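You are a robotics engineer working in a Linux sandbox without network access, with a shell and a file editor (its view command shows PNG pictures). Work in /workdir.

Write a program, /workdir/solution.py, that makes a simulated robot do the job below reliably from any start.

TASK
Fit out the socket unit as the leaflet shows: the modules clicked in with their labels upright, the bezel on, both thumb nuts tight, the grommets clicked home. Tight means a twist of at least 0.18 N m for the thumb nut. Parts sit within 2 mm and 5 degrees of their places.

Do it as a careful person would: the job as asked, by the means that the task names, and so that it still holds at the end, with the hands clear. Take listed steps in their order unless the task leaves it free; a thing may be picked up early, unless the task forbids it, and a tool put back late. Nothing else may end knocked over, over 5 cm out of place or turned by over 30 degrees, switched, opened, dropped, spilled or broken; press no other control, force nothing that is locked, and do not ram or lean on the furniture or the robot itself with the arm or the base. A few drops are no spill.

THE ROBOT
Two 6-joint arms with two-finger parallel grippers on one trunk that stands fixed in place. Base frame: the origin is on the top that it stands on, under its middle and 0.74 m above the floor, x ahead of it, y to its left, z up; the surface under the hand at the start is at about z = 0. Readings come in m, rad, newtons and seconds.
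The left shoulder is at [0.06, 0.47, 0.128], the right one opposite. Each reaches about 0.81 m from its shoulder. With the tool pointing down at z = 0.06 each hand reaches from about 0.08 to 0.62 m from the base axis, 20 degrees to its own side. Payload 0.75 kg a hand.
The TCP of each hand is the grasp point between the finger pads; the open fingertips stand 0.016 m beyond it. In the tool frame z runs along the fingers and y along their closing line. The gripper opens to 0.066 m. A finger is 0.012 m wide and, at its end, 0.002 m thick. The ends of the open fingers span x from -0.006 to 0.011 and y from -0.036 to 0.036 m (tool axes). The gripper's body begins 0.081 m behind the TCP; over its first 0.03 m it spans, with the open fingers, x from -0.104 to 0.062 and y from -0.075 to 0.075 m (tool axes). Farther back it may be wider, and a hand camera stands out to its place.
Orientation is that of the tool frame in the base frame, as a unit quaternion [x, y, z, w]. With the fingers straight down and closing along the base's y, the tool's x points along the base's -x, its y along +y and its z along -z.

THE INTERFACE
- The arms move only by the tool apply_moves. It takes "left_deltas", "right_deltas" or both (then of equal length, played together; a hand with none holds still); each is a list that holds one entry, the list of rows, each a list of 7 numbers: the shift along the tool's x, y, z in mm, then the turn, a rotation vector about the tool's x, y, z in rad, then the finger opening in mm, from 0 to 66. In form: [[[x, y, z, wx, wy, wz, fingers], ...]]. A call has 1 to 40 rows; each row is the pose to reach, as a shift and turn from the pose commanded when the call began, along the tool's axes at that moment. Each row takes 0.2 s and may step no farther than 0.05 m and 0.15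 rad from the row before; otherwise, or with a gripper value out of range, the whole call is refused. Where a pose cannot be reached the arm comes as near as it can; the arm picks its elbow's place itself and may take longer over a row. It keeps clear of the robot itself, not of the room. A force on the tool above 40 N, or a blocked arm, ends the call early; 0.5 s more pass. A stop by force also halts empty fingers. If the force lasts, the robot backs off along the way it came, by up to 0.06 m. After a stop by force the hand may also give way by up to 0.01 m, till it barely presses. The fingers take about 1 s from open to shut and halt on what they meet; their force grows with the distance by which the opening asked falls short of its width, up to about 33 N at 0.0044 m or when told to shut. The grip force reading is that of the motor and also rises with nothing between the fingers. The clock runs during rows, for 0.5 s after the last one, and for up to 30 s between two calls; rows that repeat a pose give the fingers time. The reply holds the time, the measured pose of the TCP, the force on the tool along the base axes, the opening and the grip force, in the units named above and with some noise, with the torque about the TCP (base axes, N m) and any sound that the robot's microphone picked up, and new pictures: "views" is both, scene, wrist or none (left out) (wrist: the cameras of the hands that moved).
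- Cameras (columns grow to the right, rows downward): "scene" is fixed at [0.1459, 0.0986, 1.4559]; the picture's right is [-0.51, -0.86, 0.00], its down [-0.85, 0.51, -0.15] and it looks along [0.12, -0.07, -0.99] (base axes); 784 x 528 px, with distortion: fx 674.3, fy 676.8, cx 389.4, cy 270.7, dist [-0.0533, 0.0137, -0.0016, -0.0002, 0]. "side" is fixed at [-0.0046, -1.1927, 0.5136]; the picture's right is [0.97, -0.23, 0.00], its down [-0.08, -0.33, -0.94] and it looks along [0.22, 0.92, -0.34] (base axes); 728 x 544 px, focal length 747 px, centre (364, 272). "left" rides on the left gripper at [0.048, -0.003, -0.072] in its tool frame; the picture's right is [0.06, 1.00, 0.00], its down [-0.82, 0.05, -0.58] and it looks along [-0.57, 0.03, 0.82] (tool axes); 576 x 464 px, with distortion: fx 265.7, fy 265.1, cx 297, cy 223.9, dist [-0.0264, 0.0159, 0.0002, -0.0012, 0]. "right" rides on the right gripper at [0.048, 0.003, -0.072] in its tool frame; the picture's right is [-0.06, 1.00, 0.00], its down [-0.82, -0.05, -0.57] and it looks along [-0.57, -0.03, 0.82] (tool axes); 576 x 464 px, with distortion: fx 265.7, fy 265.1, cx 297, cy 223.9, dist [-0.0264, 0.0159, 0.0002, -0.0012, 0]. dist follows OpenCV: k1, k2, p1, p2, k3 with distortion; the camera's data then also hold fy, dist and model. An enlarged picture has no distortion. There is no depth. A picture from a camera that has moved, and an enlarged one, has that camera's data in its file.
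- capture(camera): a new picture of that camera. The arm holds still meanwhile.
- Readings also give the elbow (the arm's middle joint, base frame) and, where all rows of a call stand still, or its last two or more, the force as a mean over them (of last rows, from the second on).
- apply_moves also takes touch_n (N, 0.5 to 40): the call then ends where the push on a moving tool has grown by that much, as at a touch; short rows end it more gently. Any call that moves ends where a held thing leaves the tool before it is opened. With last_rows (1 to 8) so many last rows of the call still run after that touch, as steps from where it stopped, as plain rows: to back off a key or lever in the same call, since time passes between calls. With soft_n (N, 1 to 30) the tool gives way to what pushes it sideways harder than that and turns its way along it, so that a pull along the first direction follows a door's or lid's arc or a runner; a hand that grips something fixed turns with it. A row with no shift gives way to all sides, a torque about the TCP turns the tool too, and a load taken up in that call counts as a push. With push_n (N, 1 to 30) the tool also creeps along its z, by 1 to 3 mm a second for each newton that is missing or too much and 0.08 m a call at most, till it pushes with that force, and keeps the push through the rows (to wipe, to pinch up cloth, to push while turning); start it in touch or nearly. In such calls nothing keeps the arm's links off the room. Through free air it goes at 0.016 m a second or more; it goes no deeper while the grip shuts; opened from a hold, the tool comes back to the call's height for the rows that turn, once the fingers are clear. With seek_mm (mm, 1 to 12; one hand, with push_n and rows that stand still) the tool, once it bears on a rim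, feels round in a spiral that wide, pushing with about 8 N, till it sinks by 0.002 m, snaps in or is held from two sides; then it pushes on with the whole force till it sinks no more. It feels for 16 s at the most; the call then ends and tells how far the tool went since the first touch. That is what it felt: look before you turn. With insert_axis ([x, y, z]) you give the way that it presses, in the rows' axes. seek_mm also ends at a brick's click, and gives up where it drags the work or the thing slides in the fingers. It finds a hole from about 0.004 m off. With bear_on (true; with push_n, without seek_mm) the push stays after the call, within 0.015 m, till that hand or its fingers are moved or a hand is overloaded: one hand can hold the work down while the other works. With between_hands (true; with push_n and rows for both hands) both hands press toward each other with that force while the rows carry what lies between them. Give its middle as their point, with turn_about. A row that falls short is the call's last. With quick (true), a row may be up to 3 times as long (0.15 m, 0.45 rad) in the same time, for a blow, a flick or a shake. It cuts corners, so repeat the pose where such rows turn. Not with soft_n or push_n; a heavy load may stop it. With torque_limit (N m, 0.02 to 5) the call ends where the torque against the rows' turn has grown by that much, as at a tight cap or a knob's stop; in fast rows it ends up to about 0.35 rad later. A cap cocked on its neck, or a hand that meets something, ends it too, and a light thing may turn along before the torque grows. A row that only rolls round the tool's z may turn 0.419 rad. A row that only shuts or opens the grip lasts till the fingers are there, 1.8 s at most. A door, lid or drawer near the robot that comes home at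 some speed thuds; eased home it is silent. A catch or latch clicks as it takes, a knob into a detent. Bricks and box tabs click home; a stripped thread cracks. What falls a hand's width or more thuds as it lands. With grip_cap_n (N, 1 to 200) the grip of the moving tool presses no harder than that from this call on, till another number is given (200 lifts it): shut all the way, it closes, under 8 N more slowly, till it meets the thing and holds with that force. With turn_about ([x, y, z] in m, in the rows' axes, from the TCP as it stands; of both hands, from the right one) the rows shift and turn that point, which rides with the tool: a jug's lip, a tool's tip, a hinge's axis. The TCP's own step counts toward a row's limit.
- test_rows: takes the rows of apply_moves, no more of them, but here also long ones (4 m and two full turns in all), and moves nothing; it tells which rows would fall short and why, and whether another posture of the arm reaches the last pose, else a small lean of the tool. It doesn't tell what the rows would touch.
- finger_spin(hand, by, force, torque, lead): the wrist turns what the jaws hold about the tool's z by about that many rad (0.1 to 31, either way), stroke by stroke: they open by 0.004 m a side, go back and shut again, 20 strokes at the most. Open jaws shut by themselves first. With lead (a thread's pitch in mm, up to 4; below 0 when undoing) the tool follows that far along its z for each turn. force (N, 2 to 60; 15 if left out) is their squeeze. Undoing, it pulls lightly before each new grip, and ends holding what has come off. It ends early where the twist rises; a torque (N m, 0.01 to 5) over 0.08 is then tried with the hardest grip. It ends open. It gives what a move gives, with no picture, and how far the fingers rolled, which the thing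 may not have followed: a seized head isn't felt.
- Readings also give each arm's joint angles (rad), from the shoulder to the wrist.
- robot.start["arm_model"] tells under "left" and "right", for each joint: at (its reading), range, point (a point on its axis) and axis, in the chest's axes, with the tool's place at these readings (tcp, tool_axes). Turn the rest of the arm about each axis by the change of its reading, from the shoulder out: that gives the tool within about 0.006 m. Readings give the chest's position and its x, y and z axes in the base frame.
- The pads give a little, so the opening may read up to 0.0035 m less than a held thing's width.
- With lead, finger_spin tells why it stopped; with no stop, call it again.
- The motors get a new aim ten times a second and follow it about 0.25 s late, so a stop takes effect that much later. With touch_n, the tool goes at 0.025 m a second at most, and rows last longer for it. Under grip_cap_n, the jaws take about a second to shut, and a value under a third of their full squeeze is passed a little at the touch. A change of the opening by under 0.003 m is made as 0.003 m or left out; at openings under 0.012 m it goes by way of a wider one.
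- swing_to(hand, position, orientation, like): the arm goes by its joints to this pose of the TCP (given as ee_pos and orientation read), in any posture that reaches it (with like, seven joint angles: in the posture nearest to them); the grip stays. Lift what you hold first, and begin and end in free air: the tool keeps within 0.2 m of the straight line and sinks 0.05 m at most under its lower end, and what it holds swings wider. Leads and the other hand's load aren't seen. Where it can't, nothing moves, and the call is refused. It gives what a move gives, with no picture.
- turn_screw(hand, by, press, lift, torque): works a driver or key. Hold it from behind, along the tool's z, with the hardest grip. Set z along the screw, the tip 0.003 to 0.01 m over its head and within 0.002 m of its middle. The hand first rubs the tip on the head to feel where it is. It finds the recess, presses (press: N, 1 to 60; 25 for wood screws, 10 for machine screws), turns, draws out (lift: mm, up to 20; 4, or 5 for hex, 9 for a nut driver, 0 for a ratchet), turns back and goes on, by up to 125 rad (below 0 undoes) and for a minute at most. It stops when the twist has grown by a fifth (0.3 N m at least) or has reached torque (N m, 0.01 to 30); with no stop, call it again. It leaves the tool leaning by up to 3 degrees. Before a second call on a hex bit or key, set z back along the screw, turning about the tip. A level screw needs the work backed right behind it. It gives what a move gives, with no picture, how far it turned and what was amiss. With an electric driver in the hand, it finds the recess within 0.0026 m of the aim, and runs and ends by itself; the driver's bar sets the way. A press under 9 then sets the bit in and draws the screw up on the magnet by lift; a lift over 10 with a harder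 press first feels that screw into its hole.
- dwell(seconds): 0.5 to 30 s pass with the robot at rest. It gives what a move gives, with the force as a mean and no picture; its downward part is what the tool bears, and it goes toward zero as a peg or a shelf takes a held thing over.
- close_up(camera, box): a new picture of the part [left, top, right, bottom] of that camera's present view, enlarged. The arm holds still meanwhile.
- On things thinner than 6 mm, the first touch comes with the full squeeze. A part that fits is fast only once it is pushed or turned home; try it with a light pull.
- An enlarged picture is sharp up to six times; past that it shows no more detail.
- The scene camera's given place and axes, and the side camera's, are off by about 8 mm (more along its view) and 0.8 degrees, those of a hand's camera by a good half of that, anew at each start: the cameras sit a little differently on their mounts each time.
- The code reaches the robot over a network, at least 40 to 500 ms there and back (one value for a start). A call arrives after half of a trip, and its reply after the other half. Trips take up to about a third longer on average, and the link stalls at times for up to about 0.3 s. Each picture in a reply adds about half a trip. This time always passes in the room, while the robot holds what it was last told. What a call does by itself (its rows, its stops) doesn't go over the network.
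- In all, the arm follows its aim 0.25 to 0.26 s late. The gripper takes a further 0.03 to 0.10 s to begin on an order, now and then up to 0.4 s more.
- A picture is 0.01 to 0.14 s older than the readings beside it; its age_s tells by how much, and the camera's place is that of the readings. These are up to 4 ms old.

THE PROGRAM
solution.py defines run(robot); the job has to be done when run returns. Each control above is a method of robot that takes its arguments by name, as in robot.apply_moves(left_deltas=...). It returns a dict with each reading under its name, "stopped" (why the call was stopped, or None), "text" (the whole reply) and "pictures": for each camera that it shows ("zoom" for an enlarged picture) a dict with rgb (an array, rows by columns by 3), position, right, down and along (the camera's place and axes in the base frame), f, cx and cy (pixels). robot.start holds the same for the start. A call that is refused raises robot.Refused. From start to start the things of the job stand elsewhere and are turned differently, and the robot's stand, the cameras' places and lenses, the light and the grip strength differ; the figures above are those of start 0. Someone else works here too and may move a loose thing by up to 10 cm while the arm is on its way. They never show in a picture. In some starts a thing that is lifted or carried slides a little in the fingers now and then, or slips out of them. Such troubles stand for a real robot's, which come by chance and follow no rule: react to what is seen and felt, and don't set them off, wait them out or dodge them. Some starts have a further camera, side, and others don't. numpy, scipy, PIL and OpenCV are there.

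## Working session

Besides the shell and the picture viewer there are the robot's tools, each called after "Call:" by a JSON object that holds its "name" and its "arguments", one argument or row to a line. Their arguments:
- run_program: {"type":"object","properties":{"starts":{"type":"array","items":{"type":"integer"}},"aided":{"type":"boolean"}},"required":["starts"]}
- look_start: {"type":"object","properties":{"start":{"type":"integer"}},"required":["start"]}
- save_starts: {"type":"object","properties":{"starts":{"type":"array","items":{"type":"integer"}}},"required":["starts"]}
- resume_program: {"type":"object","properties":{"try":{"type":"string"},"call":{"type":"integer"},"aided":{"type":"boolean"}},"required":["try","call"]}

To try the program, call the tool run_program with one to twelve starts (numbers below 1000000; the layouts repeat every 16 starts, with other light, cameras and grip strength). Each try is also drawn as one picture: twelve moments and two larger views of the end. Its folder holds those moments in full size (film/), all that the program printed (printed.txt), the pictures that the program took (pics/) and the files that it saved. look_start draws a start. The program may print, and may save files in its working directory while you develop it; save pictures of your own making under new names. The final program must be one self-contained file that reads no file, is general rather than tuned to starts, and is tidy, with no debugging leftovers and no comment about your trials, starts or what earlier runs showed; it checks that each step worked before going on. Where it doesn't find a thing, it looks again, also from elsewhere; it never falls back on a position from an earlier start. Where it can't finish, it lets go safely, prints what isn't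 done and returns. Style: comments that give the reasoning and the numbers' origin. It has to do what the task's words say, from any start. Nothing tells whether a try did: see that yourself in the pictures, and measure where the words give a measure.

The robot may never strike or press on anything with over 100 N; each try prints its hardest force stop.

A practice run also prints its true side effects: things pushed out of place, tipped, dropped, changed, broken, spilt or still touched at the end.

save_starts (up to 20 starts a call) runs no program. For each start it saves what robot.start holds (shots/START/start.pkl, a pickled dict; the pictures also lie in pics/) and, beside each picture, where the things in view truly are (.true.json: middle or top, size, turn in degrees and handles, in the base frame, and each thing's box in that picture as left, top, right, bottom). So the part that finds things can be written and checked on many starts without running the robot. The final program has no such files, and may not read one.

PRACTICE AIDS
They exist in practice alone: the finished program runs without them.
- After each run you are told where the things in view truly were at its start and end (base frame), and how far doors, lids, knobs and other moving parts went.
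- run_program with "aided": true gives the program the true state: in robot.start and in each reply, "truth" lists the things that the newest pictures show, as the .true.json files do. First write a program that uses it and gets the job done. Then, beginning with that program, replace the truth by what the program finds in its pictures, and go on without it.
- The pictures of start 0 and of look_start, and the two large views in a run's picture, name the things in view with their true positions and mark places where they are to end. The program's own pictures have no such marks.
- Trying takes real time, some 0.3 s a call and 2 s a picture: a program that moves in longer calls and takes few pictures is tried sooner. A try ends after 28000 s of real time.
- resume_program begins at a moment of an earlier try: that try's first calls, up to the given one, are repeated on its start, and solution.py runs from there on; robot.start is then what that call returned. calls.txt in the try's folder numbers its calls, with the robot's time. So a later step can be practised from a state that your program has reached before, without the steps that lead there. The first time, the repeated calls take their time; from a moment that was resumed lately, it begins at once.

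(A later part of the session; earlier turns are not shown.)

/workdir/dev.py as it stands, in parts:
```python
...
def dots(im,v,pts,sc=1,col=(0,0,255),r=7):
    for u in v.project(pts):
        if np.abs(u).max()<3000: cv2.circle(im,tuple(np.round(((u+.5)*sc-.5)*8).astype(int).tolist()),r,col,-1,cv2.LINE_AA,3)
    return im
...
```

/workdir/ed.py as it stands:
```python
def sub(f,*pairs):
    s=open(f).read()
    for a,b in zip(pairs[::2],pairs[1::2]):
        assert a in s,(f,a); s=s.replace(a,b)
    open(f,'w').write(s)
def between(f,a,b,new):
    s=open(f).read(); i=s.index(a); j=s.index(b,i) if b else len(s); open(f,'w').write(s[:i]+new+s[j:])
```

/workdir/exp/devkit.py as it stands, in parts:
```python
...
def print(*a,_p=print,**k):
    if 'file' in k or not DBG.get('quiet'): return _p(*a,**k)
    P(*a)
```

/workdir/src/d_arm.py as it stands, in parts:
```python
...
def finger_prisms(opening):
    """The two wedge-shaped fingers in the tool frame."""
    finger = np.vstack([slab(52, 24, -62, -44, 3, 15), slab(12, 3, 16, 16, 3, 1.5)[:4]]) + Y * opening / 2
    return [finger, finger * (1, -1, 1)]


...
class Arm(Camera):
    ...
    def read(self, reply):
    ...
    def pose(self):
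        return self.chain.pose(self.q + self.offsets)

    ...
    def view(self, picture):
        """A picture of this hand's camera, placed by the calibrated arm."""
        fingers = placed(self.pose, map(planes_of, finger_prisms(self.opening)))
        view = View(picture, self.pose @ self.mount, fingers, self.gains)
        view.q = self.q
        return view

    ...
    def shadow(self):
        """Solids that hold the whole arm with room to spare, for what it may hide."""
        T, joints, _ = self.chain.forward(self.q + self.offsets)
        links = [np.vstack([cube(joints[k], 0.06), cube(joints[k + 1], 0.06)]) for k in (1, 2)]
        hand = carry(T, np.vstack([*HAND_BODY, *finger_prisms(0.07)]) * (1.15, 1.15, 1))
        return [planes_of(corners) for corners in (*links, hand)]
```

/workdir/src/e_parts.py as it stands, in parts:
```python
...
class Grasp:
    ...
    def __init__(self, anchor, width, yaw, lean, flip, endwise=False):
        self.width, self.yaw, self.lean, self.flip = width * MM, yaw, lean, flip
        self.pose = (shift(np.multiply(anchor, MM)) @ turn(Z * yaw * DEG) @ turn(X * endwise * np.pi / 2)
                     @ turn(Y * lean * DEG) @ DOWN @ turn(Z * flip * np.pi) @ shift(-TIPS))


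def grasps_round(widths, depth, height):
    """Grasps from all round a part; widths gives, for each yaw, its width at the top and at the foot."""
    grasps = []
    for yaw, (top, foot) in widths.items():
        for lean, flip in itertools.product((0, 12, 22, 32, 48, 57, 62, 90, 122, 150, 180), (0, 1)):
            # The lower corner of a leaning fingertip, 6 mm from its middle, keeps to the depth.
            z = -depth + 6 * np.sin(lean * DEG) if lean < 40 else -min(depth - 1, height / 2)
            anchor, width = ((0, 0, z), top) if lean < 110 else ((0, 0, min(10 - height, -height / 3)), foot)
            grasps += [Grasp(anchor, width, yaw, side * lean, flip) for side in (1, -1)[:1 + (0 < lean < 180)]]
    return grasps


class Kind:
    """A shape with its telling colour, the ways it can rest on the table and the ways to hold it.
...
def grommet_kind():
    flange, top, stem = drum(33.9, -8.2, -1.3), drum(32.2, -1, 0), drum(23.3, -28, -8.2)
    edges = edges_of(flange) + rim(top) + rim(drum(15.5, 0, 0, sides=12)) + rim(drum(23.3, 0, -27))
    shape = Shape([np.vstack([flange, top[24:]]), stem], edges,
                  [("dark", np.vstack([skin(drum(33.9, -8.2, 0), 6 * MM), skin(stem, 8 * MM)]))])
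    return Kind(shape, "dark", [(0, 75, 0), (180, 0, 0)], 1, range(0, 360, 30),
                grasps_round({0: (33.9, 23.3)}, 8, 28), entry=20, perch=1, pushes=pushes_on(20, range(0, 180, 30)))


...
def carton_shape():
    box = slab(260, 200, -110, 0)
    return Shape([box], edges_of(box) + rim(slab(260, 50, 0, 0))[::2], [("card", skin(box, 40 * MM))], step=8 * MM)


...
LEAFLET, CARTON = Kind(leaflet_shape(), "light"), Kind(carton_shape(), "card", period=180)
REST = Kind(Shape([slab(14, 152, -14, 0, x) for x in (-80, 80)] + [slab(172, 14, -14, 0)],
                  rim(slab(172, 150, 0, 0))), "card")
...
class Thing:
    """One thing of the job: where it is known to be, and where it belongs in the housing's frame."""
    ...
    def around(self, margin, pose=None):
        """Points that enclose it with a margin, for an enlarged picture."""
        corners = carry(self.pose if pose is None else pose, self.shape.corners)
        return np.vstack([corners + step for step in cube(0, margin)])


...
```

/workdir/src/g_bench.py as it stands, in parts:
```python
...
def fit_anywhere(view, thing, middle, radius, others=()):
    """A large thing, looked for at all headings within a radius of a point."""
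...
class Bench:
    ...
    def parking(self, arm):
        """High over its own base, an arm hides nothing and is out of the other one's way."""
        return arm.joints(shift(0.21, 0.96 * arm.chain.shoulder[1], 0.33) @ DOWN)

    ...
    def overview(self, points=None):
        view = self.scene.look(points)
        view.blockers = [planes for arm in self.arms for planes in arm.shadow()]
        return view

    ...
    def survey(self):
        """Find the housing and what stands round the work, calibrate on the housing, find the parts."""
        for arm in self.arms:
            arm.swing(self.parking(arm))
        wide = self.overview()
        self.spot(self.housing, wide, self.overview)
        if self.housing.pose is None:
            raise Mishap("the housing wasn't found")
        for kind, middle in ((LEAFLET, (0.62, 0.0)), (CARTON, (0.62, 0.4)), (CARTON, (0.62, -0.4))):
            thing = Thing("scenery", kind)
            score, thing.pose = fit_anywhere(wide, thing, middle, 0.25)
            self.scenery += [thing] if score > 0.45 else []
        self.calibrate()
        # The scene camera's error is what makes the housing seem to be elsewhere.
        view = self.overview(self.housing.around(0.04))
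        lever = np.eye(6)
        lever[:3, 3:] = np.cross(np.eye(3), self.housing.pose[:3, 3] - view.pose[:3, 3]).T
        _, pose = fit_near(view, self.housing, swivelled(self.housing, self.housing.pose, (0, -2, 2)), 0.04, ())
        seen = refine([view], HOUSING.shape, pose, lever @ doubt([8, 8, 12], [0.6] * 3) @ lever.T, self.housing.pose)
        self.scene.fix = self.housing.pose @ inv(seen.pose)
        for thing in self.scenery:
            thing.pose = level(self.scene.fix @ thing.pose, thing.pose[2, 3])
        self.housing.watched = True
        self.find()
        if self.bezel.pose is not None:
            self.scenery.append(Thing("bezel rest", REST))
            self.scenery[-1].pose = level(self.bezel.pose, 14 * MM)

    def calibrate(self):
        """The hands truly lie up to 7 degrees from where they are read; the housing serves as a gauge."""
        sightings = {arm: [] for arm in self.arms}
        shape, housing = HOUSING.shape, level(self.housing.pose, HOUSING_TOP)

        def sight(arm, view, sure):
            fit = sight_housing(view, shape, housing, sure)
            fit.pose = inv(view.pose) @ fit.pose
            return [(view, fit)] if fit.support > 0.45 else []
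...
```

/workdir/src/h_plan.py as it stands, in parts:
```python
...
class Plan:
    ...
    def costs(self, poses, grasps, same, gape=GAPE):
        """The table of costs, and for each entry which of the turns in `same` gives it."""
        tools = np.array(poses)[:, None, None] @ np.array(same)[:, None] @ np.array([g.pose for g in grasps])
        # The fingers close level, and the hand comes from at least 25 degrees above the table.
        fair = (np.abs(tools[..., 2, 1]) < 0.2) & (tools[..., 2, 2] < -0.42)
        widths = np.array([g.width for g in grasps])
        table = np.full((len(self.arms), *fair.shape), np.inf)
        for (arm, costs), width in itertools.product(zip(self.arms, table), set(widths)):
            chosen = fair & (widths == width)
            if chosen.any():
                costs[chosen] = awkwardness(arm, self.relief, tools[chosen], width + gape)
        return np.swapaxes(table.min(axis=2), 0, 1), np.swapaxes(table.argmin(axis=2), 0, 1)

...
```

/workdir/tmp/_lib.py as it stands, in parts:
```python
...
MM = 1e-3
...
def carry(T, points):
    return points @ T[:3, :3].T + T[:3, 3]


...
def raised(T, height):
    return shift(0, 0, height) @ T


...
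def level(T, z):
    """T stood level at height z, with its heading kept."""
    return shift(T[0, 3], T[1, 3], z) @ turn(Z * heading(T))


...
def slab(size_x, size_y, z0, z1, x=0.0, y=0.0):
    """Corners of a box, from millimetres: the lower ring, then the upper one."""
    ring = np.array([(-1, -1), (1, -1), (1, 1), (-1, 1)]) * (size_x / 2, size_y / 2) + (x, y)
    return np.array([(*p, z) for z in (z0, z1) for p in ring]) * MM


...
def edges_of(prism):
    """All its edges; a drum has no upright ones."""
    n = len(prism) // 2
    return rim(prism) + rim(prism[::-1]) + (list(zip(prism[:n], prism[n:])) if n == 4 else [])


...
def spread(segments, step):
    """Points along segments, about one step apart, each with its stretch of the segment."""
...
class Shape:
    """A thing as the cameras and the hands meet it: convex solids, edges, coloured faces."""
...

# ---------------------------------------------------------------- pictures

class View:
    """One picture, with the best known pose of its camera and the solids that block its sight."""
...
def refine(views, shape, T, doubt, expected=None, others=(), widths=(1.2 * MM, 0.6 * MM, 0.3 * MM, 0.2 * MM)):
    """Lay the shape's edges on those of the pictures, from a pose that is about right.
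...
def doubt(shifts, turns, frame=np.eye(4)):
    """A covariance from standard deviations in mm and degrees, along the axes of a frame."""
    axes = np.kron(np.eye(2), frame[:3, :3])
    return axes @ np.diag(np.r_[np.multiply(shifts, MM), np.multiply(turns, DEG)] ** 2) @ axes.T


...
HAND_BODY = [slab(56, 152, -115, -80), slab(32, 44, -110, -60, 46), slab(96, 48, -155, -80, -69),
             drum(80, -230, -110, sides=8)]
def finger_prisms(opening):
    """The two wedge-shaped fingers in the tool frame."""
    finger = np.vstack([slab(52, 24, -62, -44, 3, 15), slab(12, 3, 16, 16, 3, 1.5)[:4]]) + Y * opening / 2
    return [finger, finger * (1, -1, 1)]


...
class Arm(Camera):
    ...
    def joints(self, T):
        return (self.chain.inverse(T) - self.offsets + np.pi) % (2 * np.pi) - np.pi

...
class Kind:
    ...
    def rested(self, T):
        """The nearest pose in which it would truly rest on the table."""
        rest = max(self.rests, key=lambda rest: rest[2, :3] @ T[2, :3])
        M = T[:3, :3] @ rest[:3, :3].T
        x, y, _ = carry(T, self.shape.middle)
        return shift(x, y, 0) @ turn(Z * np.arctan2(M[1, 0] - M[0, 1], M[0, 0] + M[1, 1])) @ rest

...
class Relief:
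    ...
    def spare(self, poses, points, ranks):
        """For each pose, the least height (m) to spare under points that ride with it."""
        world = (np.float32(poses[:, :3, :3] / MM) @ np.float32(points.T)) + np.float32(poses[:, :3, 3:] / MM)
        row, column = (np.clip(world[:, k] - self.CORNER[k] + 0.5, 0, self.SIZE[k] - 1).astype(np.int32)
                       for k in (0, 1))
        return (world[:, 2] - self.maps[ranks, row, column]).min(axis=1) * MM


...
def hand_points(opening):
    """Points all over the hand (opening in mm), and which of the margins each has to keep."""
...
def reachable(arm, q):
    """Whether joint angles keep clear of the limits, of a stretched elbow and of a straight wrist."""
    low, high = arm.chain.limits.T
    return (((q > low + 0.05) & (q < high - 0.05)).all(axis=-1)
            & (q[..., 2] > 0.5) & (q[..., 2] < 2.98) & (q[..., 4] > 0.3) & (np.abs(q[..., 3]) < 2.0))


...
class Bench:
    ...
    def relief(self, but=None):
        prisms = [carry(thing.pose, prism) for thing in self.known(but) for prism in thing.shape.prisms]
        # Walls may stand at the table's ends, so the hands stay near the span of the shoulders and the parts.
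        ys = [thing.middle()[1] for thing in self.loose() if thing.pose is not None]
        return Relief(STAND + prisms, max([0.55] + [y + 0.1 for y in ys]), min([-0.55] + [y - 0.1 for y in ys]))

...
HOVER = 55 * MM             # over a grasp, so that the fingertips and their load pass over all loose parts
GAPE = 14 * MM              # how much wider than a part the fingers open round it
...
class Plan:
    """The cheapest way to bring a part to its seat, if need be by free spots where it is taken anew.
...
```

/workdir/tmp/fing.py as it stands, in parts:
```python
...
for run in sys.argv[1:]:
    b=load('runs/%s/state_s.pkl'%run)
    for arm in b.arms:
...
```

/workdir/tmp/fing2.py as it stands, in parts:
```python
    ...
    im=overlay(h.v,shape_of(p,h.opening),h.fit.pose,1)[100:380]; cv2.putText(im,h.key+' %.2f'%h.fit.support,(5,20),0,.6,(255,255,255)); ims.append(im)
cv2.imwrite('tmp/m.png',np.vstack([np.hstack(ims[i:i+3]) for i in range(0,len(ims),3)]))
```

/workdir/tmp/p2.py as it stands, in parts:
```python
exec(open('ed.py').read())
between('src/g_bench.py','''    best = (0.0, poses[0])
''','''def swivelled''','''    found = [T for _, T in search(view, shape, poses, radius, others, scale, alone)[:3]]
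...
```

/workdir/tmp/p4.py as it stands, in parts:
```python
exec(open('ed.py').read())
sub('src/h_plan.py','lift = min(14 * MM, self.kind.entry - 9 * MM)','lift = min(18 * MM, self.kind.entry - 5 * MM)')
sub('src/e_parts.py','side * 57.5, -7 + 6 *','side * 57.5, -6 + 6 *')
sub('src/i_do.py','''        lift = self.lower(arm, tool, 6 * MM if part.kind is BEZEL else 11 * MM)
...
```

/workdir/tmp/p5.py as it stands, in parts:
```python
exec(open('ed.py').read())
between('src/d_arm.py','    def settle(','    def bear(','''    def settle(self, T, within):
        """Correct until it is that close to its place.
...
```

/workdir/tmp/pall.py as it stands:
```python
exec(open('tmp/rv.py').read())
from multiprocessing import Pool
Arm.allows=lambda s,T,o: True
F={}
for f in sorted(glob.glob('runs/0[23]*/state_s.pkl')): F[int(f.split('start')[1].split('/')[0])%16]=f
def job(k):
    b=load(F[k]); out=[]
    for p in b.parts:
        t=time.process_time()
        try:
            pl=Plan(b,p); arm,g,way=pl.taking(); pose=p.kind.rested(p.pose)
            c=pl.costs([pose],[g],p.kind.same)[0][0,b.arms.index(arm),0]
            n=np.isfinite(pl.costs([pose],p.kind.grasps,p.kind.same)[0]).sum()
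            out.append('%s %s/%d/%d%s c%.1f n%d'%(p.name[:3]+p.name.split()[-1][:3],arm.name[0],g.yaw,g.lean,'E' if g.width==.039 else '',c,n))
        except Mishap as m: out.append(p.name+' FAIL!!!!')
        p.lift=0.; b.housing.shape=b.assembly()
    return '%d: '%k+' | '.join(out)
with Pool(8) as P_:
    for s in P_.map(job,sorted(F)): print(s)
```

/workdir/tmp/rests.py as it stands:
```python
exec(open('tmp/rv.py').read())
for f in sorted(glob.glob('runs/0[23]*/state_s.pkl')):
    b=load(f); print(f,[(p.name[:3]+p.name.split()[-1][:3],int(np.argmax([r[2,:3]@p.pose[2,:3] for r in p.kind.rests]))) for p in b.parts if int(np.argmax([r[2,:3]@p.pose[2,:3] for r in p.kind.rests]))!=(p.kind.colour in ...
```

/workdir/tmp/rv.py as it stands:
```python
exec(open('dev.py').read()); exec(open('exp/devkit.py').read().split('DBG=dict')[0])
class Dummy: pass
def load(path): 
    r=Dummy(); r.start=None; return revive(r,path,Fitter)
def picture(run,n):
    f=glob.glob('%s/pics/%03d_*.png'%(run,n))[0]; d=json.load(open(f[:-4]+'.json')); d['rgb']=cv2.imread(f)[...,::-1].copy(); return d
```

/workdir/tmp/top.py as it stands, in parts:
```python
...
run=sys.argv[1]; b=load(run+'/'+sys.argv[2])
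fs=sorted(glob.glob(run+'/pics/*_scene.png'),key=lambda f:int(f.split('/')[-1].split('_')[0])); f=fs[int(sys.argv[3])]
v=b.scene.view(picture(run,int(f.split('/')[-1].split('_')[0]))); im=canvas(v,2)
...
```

```bash
cd /workdir; python - <<'E'
exec(open('ed.py').read())
sub('src/d_arm.py',"slab(52, 24, -62, -44, 3, 15)","slab(44, 24, -62, -48, 5, 14)")
f='src/e_parts.py'
sub(f,"min(10 - height, -height / 3)","min(8 - height, -height / 3)",
'''    return Kind(shape, "dark", [(0, 75, 0), (180, 0, 0)], 1''','''    # It lies at 75 degrees; laid down at 88, which takes a smaller turn from upside down, it tips there.
    return Kind(shape, "dark", [(0, 75, 0), (0, 88, 0), (180, 0, 0)], 1''',
"self.width, self.yaw, self.lean, self.flip = width * MM, yaw, lean, flip","self.width, self.lean, self.endwise = width * MM, lean, endwise; self.yaw, self.flip = yaw, flip")
f='src/g_bench.py'
between(f,"        for kind, middle in ((LEAFLET","        # The scene camera's error",'''        self.map_scenery(wide)
        self.calibrate()
''')
between(f,"        for thing in self.scenery:\n            thing.pose = level","        self.housing.watched = True","        self.map_scenery(self.overview())\n")
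sub(f,"    def calibrate(self):",'''    def map_scenery(self, wide):
        """The leaflet and the two cartons along the table's far side."""
        self.scenery = []
        for kind, middle in ((LEAFLET, (0.62, 0.0)), (CARTON, (0.62, 0.4)), (CARTON, (0.62, -0.4))):
            thing = Thing("scenery", kind)
            score, thing.pose = fit_anywhere(wide, thing, middle, 0.25)
            self.scenery += [thing] if score > 0.45 else []

    def calibrate(self):''')
sub('src/h_plan.py',"        return np.swapaxes(table.min(axis=2), 0, 1),","        table += [grasp.endwise for grasp in grasps]\n        return np.swapaxes(table.min(axis=2), 0, 1),")
E
cat > tmp/scen.py <<'E'
exec(open('tmp/rv.py').read())
for run in sys.argv[1:]:
    run='runs/'+run; b=load(run+'/state_s.pkl')
    fs=sorted(glob.glob(run+'/pics/*_scene.png'),key=lambda f:int(f.split('/')[-1].split('_')[0]))
    v=b.scene.view(picture(run,int(fs[2].split('/')[-1].split('_')[0])))
    for a in b.arms: a.q=b.parking(a)
    v.blockers=[p for a in b.arms for p in a.shadow()]
    old=[t.pose[:3,3]*1000 for t in b.scenery]; rest=b.scenery[3:]
    t=time.process_time(); b.map_scenery(v); print(run,old[:3],[t.pose[:3,3]*1000 for t in b.scenery],time.process_time()-t)
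    d=pickle.load(open(run+'/state_s.pkl','rb')); d['scenery']=[([LEAFLET,CARTON,REST].index(t.kind),t.pose) for t in b.scenery+rest]; pickle.dump(d,open(run+'/state_s.pkl','wb'))
E
timeout 500 python tmp/scen.py $(cd runs; ls -d 029_start{48,49,50,51,52} 033_* 034_*)
```

```text
runs/029_start48 [array([555.98,  19.73,   7.61]), array([679.98, 429.54, 103.63]), array([ 667.92, -435.38,  106.98])] [array([555.91,  19.65,   8.37]), array([680.36, 430.13, 105.45]), array([ 667.51, -435.22,  105.04])] 5.368289901
runs/029_start49 [array([588.81, -93.4 ,   2.62]), array([681.82, 327.98, 102.21]), array([ 673.98, -536.08,  103.35])] [array([589.65, -93.4 ,   0.27]), array([681.65, 327.81,  99.27]), array([ 674.71, -536.87,  101.05])] 4.5420441600000006
runs/029_start50 [array([541.07,  -6.27,   8.36]), array([625.34, 484.55,  99.82]), array([ 628.5 , -382.5 ,  111.14])] [array([540.81,  -6.3 ,   0.99]), array([624.92, 484.35,  99.89]), array([ 625.47, -380.05,  101.75])] 4.5059317960000005
runs/029_start51 [array([603.61, -54.39,   4.46]), array([677.8 , 437.25, 102.21]), array([ 680.67, -427.27,  105.37])] [array([603.49, -54.43,   0.65]), array([677.23, 436.78,  98.32]), array([ 680.2 , -427.07,  101.26])] 6.352549234999998
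runs/029_start52 [array([558.46,  12.58,  -8.82]), array([635.74, 431.3 ,  99.86]), array([ 632.67, -430.51,   91.02])] [array([559.18,  12.67,   1.16]), array([636.63, 432.26, 108.51]), array([ 634.28, -431.51,  102.08])] 4.656168654000002
runs/033_start54 [array([533.2 ,  18.55,   4.73]), array([619.27, 484.32, 104.53]), array([ 626.03, -379.07,  100.12])] [array([533.01,  18.66,   2.75]), array([616.22, 481.86, 109.28]), array([ 624.94, -378.25,   96.47])] 5.333450656999997
runs/033_start55 [array([531.95,  46.16,  10.26]), array([625.45, 478.96, 109.97]), array([ 626.59, -383.92,  106.53])] [array([531.76,  46.27,   2.86]), array([624.12, 478.55, 106.74]), array([ 625.19, -380.6 ,  100.93])] 5.581749797999997
runs/033_start56 [array([593.07,  30.5 , -16.07]), array([656.06, 448.68,  99.26]), array([ 672.15, -327.78,   86.09])] [array([593.97,  31.1 ,   6.  ]), array([664.48, 457.14, 109.25]), array([ 673.5 , -327.97,  107.12])] 4.335591462000004
runs/033_start57 [array([573.07, -18.04,  -4.78]), array([674.92, 424.78,  92.78]), array([ 663.89, -436.07,   95.34])] [array([574.49, -18.58,   3.08]), array([676.19, 425.06, 104.42]), array([ 665.53, -437.35,  100.03])] 3.7026271440000045
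runs/033_start58 [array([493.46,  26.16, -15.36]), array([580.66, 441.15,  85.68]), array([ 583.38, -422.1 ,   93.95])] [array([494.85,  26.25,  -3.75]), array([581.84, 442.15, 100.67]), array([ 584.64, -422.68,  101.26])] 4.200252629000005
runs/033_start59 [array([561.78,  97.94,  16.22]), array([685.88, 527.11, 113.96]), array([ 672.66, -339.89,  114.3 ])] [array([561.02,  97.79,   5.29]), array([683.16, 525.74, 103.91]), array([ 670.28, -339.04,  104.86])] 4.203229024999999
runs/033_start60 [array([ 602.35, -106.49,  -11.76]), array([677.48, 324.38,  90.09]), array([ 660.17, -533.43,   96.75])] [array([ 602.92, -106.1 ,    4.43]), array([680.35, 327.03, 102.68]), array([ 667.63, -537.39,  104.8 ])] 4.238015075
runs/033_start61 [array([605.42, -14.63,  -2.28]), array([682.74, 435.08,  95.83]), array([ 679.75, -427.34,  101.23])] [array([605.96, -14.92,   5.3 ]), array([683.96, 435.68, 105.09]), array([ 681.92, -429.14,  104.07])] 4.669091619999996
runs/034_start46 [array([521.92, -46.49,   3.08]), array([622.48, 432.91, 113.88]), array([ 618.02, -433.33,  100.18])] [array([516.45, -46.78,   2.56]), array([620.68, 432.24, 102.09]), array([ 617.41, -433.05,   97.65])] 4.890504211000007
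runs/034_start47 [array([471.57,   9.23,   3.1 ]), array([578.08, 427.05, 101.42]), array([ 565.1 , -438.08,  107.46])] [array([471.5 ,   9.22,   1.81]), array([578.31, 427.09, 101.23]), array([ 563.79, -437.07,  104.29])] 4.9438602350000025
runs/034_start53 [array([599.04,  10.26,  -9.69]), array([671.41, 379.84,  93.82]), array([ 669.76, -484.33,   89.31])] [array([599.36,  10.25,  -0.01]), array([672.28, 380.25, 101.25]), array([ 670.99, -485.24,   98.19])] 4.848779496999995
runs/034_start61 [array([605.9 , -15.18,  -2.28]), array([684.24, 434.29,  95.84]), array([ 679.5 , -428.26,  100.94])] [array([606.45, -15.45,   5.45]), array([685.46, 434.9 , 105.49]), array([ 682.23, -430.27,  103.15])] 3.063719074000005
```

```bash
cd /workdir; sed -i 's/box = slab(260, 200, -110, 0)/box = slab(260, 200, -100, 0)/' src/e_parts.py; timeout 500 python tmp/scen.py $(cd runs; ls -d 029_start{48,49,50,51,52} 033_* 034_*) | sed 's/.*)\] \[//' ; OMP_NUM_THREADS=1 timeout 400 python tmp/pall.py | cut -c1-400
```

```text
array([555.91,  19.65,   8.37]), array([686.31, 437.31,  96.08]), array([ 672.44, -436.7 ,   97.11])] 5.037450253
array([589.65, -93.4 ,   0.27]), array([678.25, 326.49, 103.58]), array([ 670.64, -533.44,  104.51])] 3.2557920770000006
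array([540.81,  -6.3 ,   0.99]), array([617.02, 479.59, 109.13]), array([ 630.84, -384.26,   94.38])] 3.925233766
array([603.49, -54.43,   0.65]), array([671.47, 431.75, 105.47]), array([ 682.19, -428.  ,   98.31])] 3.4718413240000014
array([559.18,  12.67,   1.16]), array([634.75, 430.46, 111.58]), array([ 631.09, -429.13,  107.79])] 3.476049001
array([533.01,  18.66,   2.75]), array([619.85, 485.11, 102.84]), array([ 620.93, -374.18,  103.  ])] 3.2286262729999997
array([531.76,  46.27,   2.86]), array([621.26, 478.58, 111.51]), array([ 631.77, -387.64,   91.05])] 3.348896732
array([593.97,  31.1 ,   6.  ]), array([666.2 , 467.11, 106.44]), array([ 670.77, -327.76,  110.82])] 3.394522638999998
array([574.49, -18.58,   3.08]), array([674.98, 424.84, 106.33]), array([ 670.89, -442.29,   90.67])] 3.224078992999999
array([494.85,  26.25,  -3.75]), array([576.6 , 438.25, 108.45]), array([ 588.73, -426.12,   94.6 ])] 3.4130695679999974
array([561.02,  97.79,   5.29]), array([677.08, 522.32, 111.46]), array([ 673.2 , -340.28,  100.54])] 3.206980060999996
array([ 602.92, -106.1 ,    4.43]), array([689.01, 330.92,  89.98]), array([ 670.56, -538.42,  100.48])] 3.1637993960000017
array([605.96, -14.92,   5.3 ]), array([681.1 , 434.4 , 109.19]), array([ 678.43, -425.1 ,  107.97])] 3.5095077759999995
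array([516.45, -46.78,   2.56]), array([616.79, 430.39, 106.19]), array([ 609.97, -428.26,  105.58])] 3.758491309
array([471.5 ,   9.22,   1.81]), array([577.54, 426.47, 102.17]), array([ 557.14, -433.05,  114.24])] 3.385824563
array([599.36,  10.25,  -0.01]), array([667.65, 377.6 , 107.56]), array([ 666.6 , -481.83,  104.17])] 3.592129847999999
array([606.45, -15.45,   5.45]), array([682.86, 433.87, 109.18]), array([ 678.64, -426.13,  107.2 ])] 3.161113446999998
0: firmod l/0/12 c0.1 n32 | secmod l/0/0 c0.0 n28 | swimod l/90/0 c0.0 n25 | chamod r/0/-57 c0.1 n14 | lapmod r/0/-57 c0.2 n13 | vidmod l/0/-57 c0.2 n17 | blumod r/0/-57 c0.1 n19 | yelmod r/0/-57 c0.2 n19 | audmod r/0/-62 c0.1 n8 | bezbez r/0/0 c0.0 n42 | firnut r/0/0 c0.4 n14 | secnut r/0/0 c0.4 n14 | firgro l/0/22 c0.0 n18 | secgro l/0/0 c0.0 n28
1: firmod l/0/0 c0.0 n50 | secmod l/0/-12 c0.0 n48 | swimod l/0/-22 c0.1 n39 | chamod r/0/-57 c0.2 n13 | lapmod r/0/-90 c0.0 n14 | vidmod l/0/-90 c0.0 n15 | blumod r/0/-90 c0.0 n9 | yelmod r/0/-90E c1.8 n3 | audmod r/0/-62 c0.2 n21 | bezbez r/0/0 c0.0 n64 | firnut r/0/0 c0.4 n14 | secnut r/0/0 c0.4 n14 | firgro l/0/-12 c0.4 n14 | secgro r/0/22 c0.3 n30
2: firmod l/0/0 c0.0 n32 | secmod l/0/-22 c0.1 n12 | swimod l/0/0 c0.0 n32 | chamod r/0/-62 c0.5 n19 | lapmod r/0/-62 c0.1 n19 | vidmod l/0/-62 c0.1 n12 | blumod r/0/-90 c0.0 n16 | yelmod r/0/-62 c0.1 n18 | audmod r/0/-48 c0.6 n17 | bezbez l/0/0 c0.0 n63 | firnut r/0/0 c0.4 n14 | secnut r/0/-12 c0.4 n14 | firgro l/0/-12 c0.0 n18 | secgro l/0/0 c0.0 n18
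3: firmod l/0/0 c0.0 n46 | secmod l/90/0 c0.0 n32 | swimod l/0/-12 c0.1 n18 | chamod r/0/-62 c0.1 n14 | lapmod r/0/-62 c0.2 n17 | vidmod l/0/-48 c0.6 n21 | blumod r/0/-90 c0.0 n10 | yelmod r/0/-57 c0.2 n20 | audmod r/0/-57 c0.1 n18 | bezbez l/0/0 c0.0 n59 | firnut r/0/0 c0.4 n14 | secnut r/0/0 c0.4 n18 | firgro l/0/0 c0.0 n30 | secgro l/0/32 c0.2 n14
4: firmod l/0/0 c0.0 n40 | secmod l/0/0 c0.0 n40 | swimod l/0/0 c0.0 n20 | chamod r/0/-62 c0.2 n21 | lapmod r/0/-122 c0.3 n4 | vidmod l/0/-57 c1.0 n15 | blumod r/0/-62 c0.1 n16 | yelmod l/0/-62 c0.2 n26 | audmod r/0/-57 c0.1 n17 | bezbez r/0/0 c0.0 n73 | firnut r/0/-22 c0.5 n14 | secnut r/0/0 c0.4 n18 | firgro l/0/0 c0.0 n18 | secgro l/0/-12 c0.0 n18
5: firmod l/0/32 c0.5 n42 | secmod l/0/22 c0.1 n26 | swimod r/0/0 c0.3 n44 | chamod r/0/-62 c0.7 n14 | lapmod r/0/-90 c0.0 n10 | vidmod l/0/-90 c0.0 n15 | blumod r/0/-62 c0.1 n11 | yelmod r/0/-57 c0.1 n14 | audmod r/0/-57 c0.2 n12 | bezbez r/0/0 c0.0 n57 | firnut r/0/0 c0.4 n14 | secnut r/0/0 c1.2 n14 | firgro r/0/22 c0.0 n30 | secgro l/0/0 c0.0 n36
6: firmod l/0/0 c0.0 n32 | secmod l/0/0 c0.0 n34 | swimod l/0/0 c0.0 n26 | chamod r/0/-57 c0.1 n16 | lapmod r/0/-90 c0.0 n12 | vidmod l/0/-90 c0.5 n7 | blumod r/0/-62 c0.6 n18 | yelmod r/0/-57 c0.1 n16 | audmod r/0/-90 c1.0 n8 | bezbez l/0/0 c0.0 n50 | firnut r/0/-12 c0.4 n14 | secnut r/0/0 c0.4 n14 | firgro l/0/0 c0.0 n18 | secgro l/0/12 c0.0 n18
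7: firmod l/0/0 c0.0 n34 | secmod l/0/0 c0.0 n36 | swimod l/0/0 c0.0 n24 | chamod r/0/-90 c0.0 n13 | lapmod r/0/-90 c0.0 n16 | vidmod l/0/-62 c0.4 n10 | blumod r/0/-57 c0.2 n21 | yelmod r/0/-57 c0.2 n21 | audmod r/0/-90 c0.0 n15 | bezbez l/0/0 c0.1 n64 | firnut r/0/0 c0.4 n18 | secnut r/0/0 c0.4 n14 | firgro l/0/0 c0.0 n18 | secgro l/0/0 c0.0 n18
8: firmod l/0/0 c0.0 n32 | secmod l/0/0 c0.0 n34 | swimod l/0/0 c0.0 n15 | chamod r/0/-57 c0.2 n17 | lapmod r/0/-90 c0.1 n13 | vidmod l/0/-90 c0.0 n11 | blumod r/0/-57 c0.2 n20 | yelmod r/0/-57 c0.2 n6 | audmod r/0/-90 c0.0 n15 | bezbez l/0/0 c0.0 n66 | firnut r/0/0 c0.4 n16 | secnut r/0/-12 c0.4 n14 | firgro l/0/0 c0.0 n18 | secgro l/0/0 c0.0 n18
9: firmod l/0/0 c0.0 n40 | secmod l/0/0 c0.0 n54 | swimod l/90/0 c0.0 n34 | chamod r/0/-57 c0.2 n18 | lapmod r/0/-122 c0.5 n8 | vidmod l/0/-62 c0.8 n12 | blumod r/0/-62 c0.1 n10 | yelmod r/0/-57 c0.1 n20 | audmod r/0/-90 c0.0 n7 | bezbez l/0/0 c0.0 n78 | firnut r/0/-12 c0.4 n14 | secnut r/0/0 c0.4 n14 | firgro l/0/0 c0.0 n18 | secgro l/0/22 c0.1 n18
10: firmod l/0/0 c0.0 n34 | secmod l/0/0 c0.0 n30 | swimod l/0/0 c0.0 n25 | chamod r/0/-62 c0.2 n16 | lapmod r/0/-62 c0.1 n16 | vidmod l/0/-122 c0.3 n8 | blumod r/0/-48 c0.5 n19 | yelmod r/0/-57 c1.3 n7 | audmod r/0/-57 c0.1 n15 | bezbez r/0/0 c0.0 n83 | firnut r/0/0 c0.4 n14 | secnut r/0/0 c0.4 n14 | firgro l/0/122 c0.8 n10 | secgro l/0/0 c0.0 n18
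11: firmod l/0/0 c0.0 n34 | secmod l/0/0 c0.0 n28 | swimod l/0/0 c0.0 n37 | chamod r/0/-62 c0.1 n15 | lapmod r/0/-57 c0.1 n19 | vidmod l/0/-62 c0.3 n22 | blumod r/0/-90 c0.1 n12 | yelmod r/0/-90 c0.0 n14 | audmod r/0/-57 c0.1 n22 | bezbez l/0/0 c0.0 n62 | firnut r/0/0 c0.4 n16 | secnut r/0/0 c0.4 n14 | firgro l/0/0 c0.1 n18 | secgro l/0/0 c0.0 n18
12: firmod r/0/-12 c0.1 n52 | secmod l/0/32 c0.1 n38 | swimod l/0/0 c0.0 n18 | chamod r/0/-90 c0.8 n6 | lapmod r/0/-62 c0.1 n7 | vidmod l/0/-57 c0.2 n21 | blumod r/0/-62 c1.1 n10 | yelmod r/0/-62 c0.1 n15 | audmod r/0/-90 c0.0 n9 | bezbez r/0/0 c0.0 n65 | firnut r/0/0 c0.4 n14 | secnut r/0/0 c0.4 n20 | firgro r/0/0 c0.0 n34 | secgro l/0/0 c0.0 n18
13: firmod l/0/0 c0.0 n34 | secmod l/0/0 c0.0 n38 | swimod l/0/0 c0.0 n37 | chamod r/0/-62 c0.2 n14 | lapmod r/0/-90 c0.0 n14 | vidmod l/0/-62 c0.1 n18 | blumod r/0/-62 c1.0 n12 | yelmod r/0/-90 c0.0 n16 | audmod r/0/-57 c0.1 n16 | bezbez r/0/0 c0.0 n62 | firnut r/0/0 c0.4 n14 | secnut r/0/0 c0.4 n14 | firgro l/0/0 c0.0 n18 | secgro l/0/-22 c0.0 n22
14: firmod l/0/0 c0.0 n38 | second mains module FAIL!!!! | swimod l/0/0 c0.0 n31 | chamod l/0/-57 c1.5 n22 | lapmod r/0/-90 c0.1 n10 | vidmod l/0/-90 c0.1 n12 | blumod r/0/-62 c0.9 n10 | yelmod r/0/-57 c0.2 n18 | audmod r/0/-57 c0.1 n20 | bezbez l/0/0 c0.0 n109 | firnut l/0/0 c0.8 n16 | secnut r/0/0 c0.5 n14 | firgro l/0/0 c0.0 n28 | secgro l/0/0 c0.0 n18
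15: firmod l/0/0 c0.0 n38 | secmod l/0/0 c0.0 n40 | swimod l/0/0 c0.0 n17 | chamod r/0/-62 c0.7 n18 | lapmod r/0/-90 c0.1 n13 | vidmod l/0/-90 c0.0 n17 | blumod r/0/-57 c0.1 n5 | yelmod r/0/-57 c0.1 n13 | audmod r/0/-90 c0.0 n14 | bezbez r/0/0 c0.0 n93 | firnut l/0/0 c0.7 n12 | secnut r/0/12 c0.4 n12 | firgro l/0/0 c0.0 n18 | secgro l/0/12 c0.0 n14
```

```bash
cd /workdir; cat > tmp/cart.py <<'E'
exec(open('tmp/rv.py').read())
data=[]
for run in ['034_start46','034_start47','034_start53','034_start61']:
    run='runs/'+run; b=load(run+'/state_s.pkl')
    fs=sorted(glob.glob(run+'/pics/*_scene.png'),key=lambda f:int(f.split('/')[-1].split('_')[0]))
    v=b.scene.view(picture(run,int(fs[2].split('/')[-1].split('_')[0])))
    for a in b.arms: a.q=b.parking(a)
    v.blockers=[p for a in b.arms for p in a.shadow()]
    vs=[v]
    for a in b.arms: a.read(b.robot.first); vs.append(a.view(a.first))
    data+=[(vs,t.pose) for t in b.scenery if t.kind is CARTON]
def sc(L,W,H):
    box=slab(L,W,-H,0); sh=Shape([box],edges_of(box),step=6*MM); s=[]
    for vs,T in data:
        T=level(T,H*MM); f=refine(vs,sh,T,doubt([8,8,1.5],[.4,.4,3]),widths=np.array([6,4,2,1,.7])*MM); s.append(f.support)
    return np.mean(s)
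for H in (95,100,105,110,115,120):
    print(H,[(L,W,round(sc(L,W,H),2)) for L in (250,260) for W in (190,200)])
E
timeout 500 python tmp/cart.py; cat > tmp/p2.py <<'E'
exec(open('tmp/rv.py').read())
b=load(sys.argv[1]); p=b.parts[int(sys.argv[2])]; pl=Plan(b,p); arm=b.arms[int(sys.argv[3])]; pose=p.kind.rested(p.pose)
for g in p.kind.grasps:
    T=pose@g.pose
    if T[2,2]>-.42 or abs(T[2,1])>.2: continue
    q=arm.joints(T); pts,r=hand_points(round((g.width+GAPE)/MM))
    s=np.array([pl.relief.spare(T[None],pts[k:k+1],r[k:k+1])[0] for k in range(len(pts))]); k=s.argmin()
    print(g.yaw,g.lean,g.flip,reachable(arm,q),reachable(arm,arm.joints(raised(T,HOVER))),q,'%.0f'%(s[k]*1000),pts[k]*1000,carry(T,pts[k])*1000)
E
python tmp/p2.py runs/034_start46/state_s.pkl 1 0
```

```text
95 [(250, 190, np.float64(0.52)), (250, 200, np.float64(0.46)), (260, 190, np.float64(0.51)), (260, 200, np.float64(0.5))]
100 [(250, 190, np.float64(0.53)), (250, 200, np.float64(0.52)), (260, 190, np.float64(0.54)), (260, 200, np.float64(0.57))]
105 [(250, 190, np.float64(0.55)), (250, 200, np.float64(0.56)), (260, 190, np.float64(0.54)), (260, 200, np.float64(0.59))]
110 [(250, 190, np.float64(0.54)), (250, 200, np.float64(0.56)), (260, 190, np.float64(0.55)), (260, 200, np.float64(0.57))]
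115 [(250, 190, np.float64(0.54)), (250, 200, np.float64(0.52)), (260, 190, np.float64(0.54)), (260, 200, np.float64(0.54))]
120 [(250, 190, np.float64(0.52)), (250, 200, np.float64(0.48)), (260, 190, np.float64(0.52)), (260, 200, np.float64(0.49))]
0 0 0 True True [-0.45  0.59  1.31 -0.01  1.21 -2.81] -20 [-17.  -55.5 -48. ] [535.64 297.03  95.  ]
0 0 1 True True [-0.46  0.61  1.28 -0.01  1.22  0.33] -158 [-117.   24.  -80.] [610.42 174.56 127.  ]
0 12 0 True True [-0.42  0.46  1.55 -0.11  0.9  -2.73] -36 [-14.2 -50.9 -35.2] [527.14 299.2   78.75]
0 -12 0 True True [-0.48  0.75  1.02  0.05  1.53 -2.85] -96 [ 62.  11. -60.] [552.94 183.6   94.32]
0 12 1 True True [-0.43  0.47  1.52 -0.11  0.92  0.4 ] -86 [-117.   24.  -80.] [594.71 190.78 151.1 ]
0 -12 1 True True [-0.48  0.78  0.98  0.05  1.55  0.29] -184 [-117.   24.  -80.] [622.48 162.1  101.2 ]
0 22 0 True True [-0.39  0.38  1.72 -0.24  0.66 -2.6 ] -41 [-14.2 -50.9 -35.2] [521.81 304.7   74.28]
0 -22 0 True False [-0.5   0.94  0.69  0.1   1.84 -2.85] -141 [  62.    -22.   -101.67] [594.22 188.4  120.24]
0 22 1 True True [-0.4   0.39  1.7  -0.24  0.68  0.53] -52 [ 19.8  46.3 -22.4] [522.1  297.79  62.56]
0 -22 1 True False [-0.5   0.98  0.62  0.1   1.87  0.3 ] -208 [-117.   24.  -80.] [629.36 155.    77.3 ]
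0 32 0 True True [-0.36  0.32  1.88 -0.52  0.44 -2.32] -56 [-11.4 -46.3 -22.4] [520.29 299.65  59.11]
0 -32 0 False False [-0.52  1.22  0.2   0.17  2.22 -2.8 ] -172 [ 62. -22. -85.] [597.54 184.97  88.57]
0 32 1 True True [-0.36  0.33  1.85 -0.5   0.45  0.8 ] -57 [ 19.8  46.3 -22.4] [518.88 301.12  57.84]
0 -32 1 False False [-0.52  1.23  0.2   0.17  2.21  0.34] -233 [-117.   24.  -80.] [633.13 151.11  52.  ]
0 48 0 True True [-0.3   0.31  2.08 -1.66  0.32 -1.15] -68 [-11.4 -46.3 -22.4] [516.39 303.68  46.99]
0 -48 0 False False [-0.54  1.29  0.2   0.28  2.41 -2.74] -218 [  62.    -22.   -101.67] [613.8  168.19  66.89]
0 48 1 True True [-0.31  0.31  2.06 -1.62  0.32  1.93] -70 [ 19.8  46.3 -22.4] [515.27 304.84  45.21]
0 -48 1 False False [-0.54  1.3   0.2   0.28  2.41  0.39] -278 [-117.   24.  -80.] [632.43 151.83   7.06]
0 57 0 False True [-0.28  0.35  2.16 -2.16  0.48 -0.64] -74 [-11.4 -46.3 -22.4] [515.09 305.03  40.84]
0 -57 0 False False [-0.54  1.34  0.2   0.37  2.52 -2.69] -238 [  62.    -22.   -101.67] [616.51 165.39  46.6 ]
0 57 1 False True [-0.28  0.34  2.15 -2.13  0.47  2.47] -76 [ 19.8  46.3 -22.4] [514.18 305.97  38.82]
0 -57 1 False False [-0.54  1.34  0.2   0.36  2.51  0.44] -301 [-117.   24.  -80.] [628.42 155.97 -16.36]
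0 62 0 False False [-0.26  0.38  2.19 -2.31  0.6  -0.48] -78 [-11.4 -46.3 -22.4] [514.66 305.48  37.31]
0 -62 0 False False [-0.55  1.36  0.2   0.42  2.58 -2.65] -250 [  62.    -22.   -101.67] [617.05 164.84  35.15]
0 62 1 False False [-0.27  0.37  2.18 -2.29  0.59  2.64] -80 [ 19.8  46.3 -22.4] [513.87 306.28  35.19]
0 -62 1 False False [-0.55  1.37  0.2   0.41  2.57  0.48] -314 [-117.   24.  -80.] [625.1  159.4  -28.88]
90 0 0 True True [-0.46  0.59  1.3  -0.01  1.21  1.89] -63 [  0.  76. -80.] [560.41 187.38 127.  ]
90 0 1 True True [-0.45  0.6   1.29 -0.01  1.22 -1.24] -63 [ 18.67 -76.   -80.  ] [551.31 178.56 127.  ]
90 12 0 True True [-0.55  0.56  1.38  0.21  1.13  1.72] -61 [ 18.67  76.   -80.  ] [559.24 186.24 129.41]
90 -12 0 True True [-0.38  0.66  1.2  -0.21  1.34  2.02] -57 [-28.  76. -80.] [555.12 182.25 132.59]
90 12 1 True True [-0.54  0.56  1.37  0.21  1.13 -1.41] -63 [  0. -76. -80.] [550.34 177.62 126.77]
90 -12 1 True True [-0.37  0.67  1.19 -0.21  1.34 -1.11] -59 [ 28. -76. -80.] [559.34 186.34 131.35]
90 22 0 True True [-0.62  0.55  1.44  0.41  1.09  1.56] -58 [ 28.  76. -80.] [553.39 180.57 131.62]
90 -22 0 True True [-0.32  0.73  1.1  -0.35  1.46  2.09] -42 [ 23.4 -50.9 -35.2] [501.64 307.12  73.08]
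90 22 1 True True [-0.61  0.55  1.43  0.41  1.09 -1.57] -60 [-18.67 -76.   -80.  ] [551.17 178.42 130.37]
90 -22 1 True True [-0.31  0.74  1.09 -0.35  1.47 -1.04] -43 [-117.  -24.  -80.] [632.14 329.24  77.3 ]
90 32 0 True True [-0.69  0.56  1.48  0.61  1.09  1.38] -42 [ 18.67  76.   -80.  ] [535.57 163.31 123.89]
90 -32 0 True True [-0.26  0.81  1.   -0.49  1.59  2.14] -53 [ 62. -22. -60.] [559.25 322.69  67.37]
90 32 1 True True [-0.68  0.55  1.47  0.61  1.09 -1.74] -39 [-18.67 -76.   -80.  ] [539.22 166.85 127.07]
90 -32 1 True True [-0.25  0.83  0.98 -0.49  1.6  -1.  ] -68 [-117.  -24.  -80.] [636.03 333.01  52.  ]
90 48 0 True True [-0.78  0.62  1.52  0.91  1.16  1.12] -37 [  5.   55.5 -48. ] [515.1  172.03  76.31]
90 -48 0 True True [-0.19  0.98  0.81 -0.7   1.8   2.15] -81 [ 62. -22. -60.] [563.31 326.62  39.01]
90 48 1 True True [-0.78  0.61  1.52  0.91  1.16 -2.01] -40 [  5.  -55.5 -48. ] [513.18 170.17  73.34]
90 -48 1 True True [-0.19  1.    0.79 -0.7   1.81 -0.99] -113 [-117.  -24.  -80.] [635.31 332.31   7.06]
90 57 0 True True [-0.83  0.67  1.53  1.06  1.23  1.  ] -44 [  5.   55.5 -48. ] [510.53 167.6   68.53]
90 -57 0 True True [-0.16  1.09  0.69 -0.83  1.92  2.11] -96 [ 62. -22. -60.] [563.25 326.56  23.91]
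90 57 1 True True [-0.82  0.66  1.53  1.06  1.23 -2.13] -46 [ 23.4 -50.9 -35.2] [506.28 169.89  42.78]
90 -57 1 True True [-0.16  1.11  0.66 -0.83  1.92 -1.03] -136 [-117.  -24.  -80.] [631.17 328.3  -16.36]
90 62 0 True True [-0.85  0.71  1.53  1.13  1.28  0.94] -48 [-14.2  50.9 -35.2] [506.83 170.42  40.85]
90 -62 0 True True [-0.15  1.15  0.61 -0.91  1.98  2.08] -104 [ 62. -22. -60.] [562.48 325.81  15.59]
90 62 1 True True [-0.84  0.69  1.53  1.13  1.28 -2.19] -51 [ 23.4 -50.9 -35.2] [505.75 169.38  38.02]
90 -62 1 False True [-0.15  1.18  0.58 -0.91  1.98 -1.06] -149 [-117.  -24.  -80.] [627.74 324.98 -28.88]
```

```bash
cd /workdir; sed -i 's/box = slab(260, 200, -100, 0)/box = slab(260, 200, -106, 0)/' src/e_parts.py; cat > tmp/side.py <<'E'
exec(open('tmp/rv.py').read())
ims=[]
for run in ['034_start46','034_start47','034_start53','034_start61','033_start58','033_start56']:
    b=load('runs/%s/state_s.pkl'%run)
    if 'side' not in b.robot.first['pictures']: continue
    v=View(b.robot.first['pictures']['side'])
    for a in b.arms:
        a.read(b.robot.first); T=a.pose; w=v.around(carry(T,np.array([0,0,-.05])),.1,1e9); sc=480/max(w.rgb.shape)
        im=cv2.resize((255*(w.rgb[...,::-1]/255.)**.5).astype('u1'),None,fx=sc,fy=sc,interpolation=cv2.INTER_CUBIC)
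        for p in HAND_BODY[:3]: dots(im,w,carry(T,spread(edges_of(p),5*MM)[0]),sc,(0,200,255),5)
        for p in finger_prisms(a.opening):
            e=edges_of(p[:8])+[(p[8+i],p[4+i]) for i in range(4)]; dots(im,w,carry(T,spread(e,4*MM)[0]),sc,(0,0,255),5)
        out=np.zeros((480,480,3),'u1'); out[:im.shape[0],:im.shape[1]]=im; ims.append(out)
ims=ims[:8]; ims+=[ims[0]*0]*(-len(ims)%4)
cv2.imwrite('tmp/m.png',np.vstack([np.hstack(ims[i:i+4]) for i in range(0,len(ims),4)]))
E
python tmp/side.py
```

```text
(no output)
```

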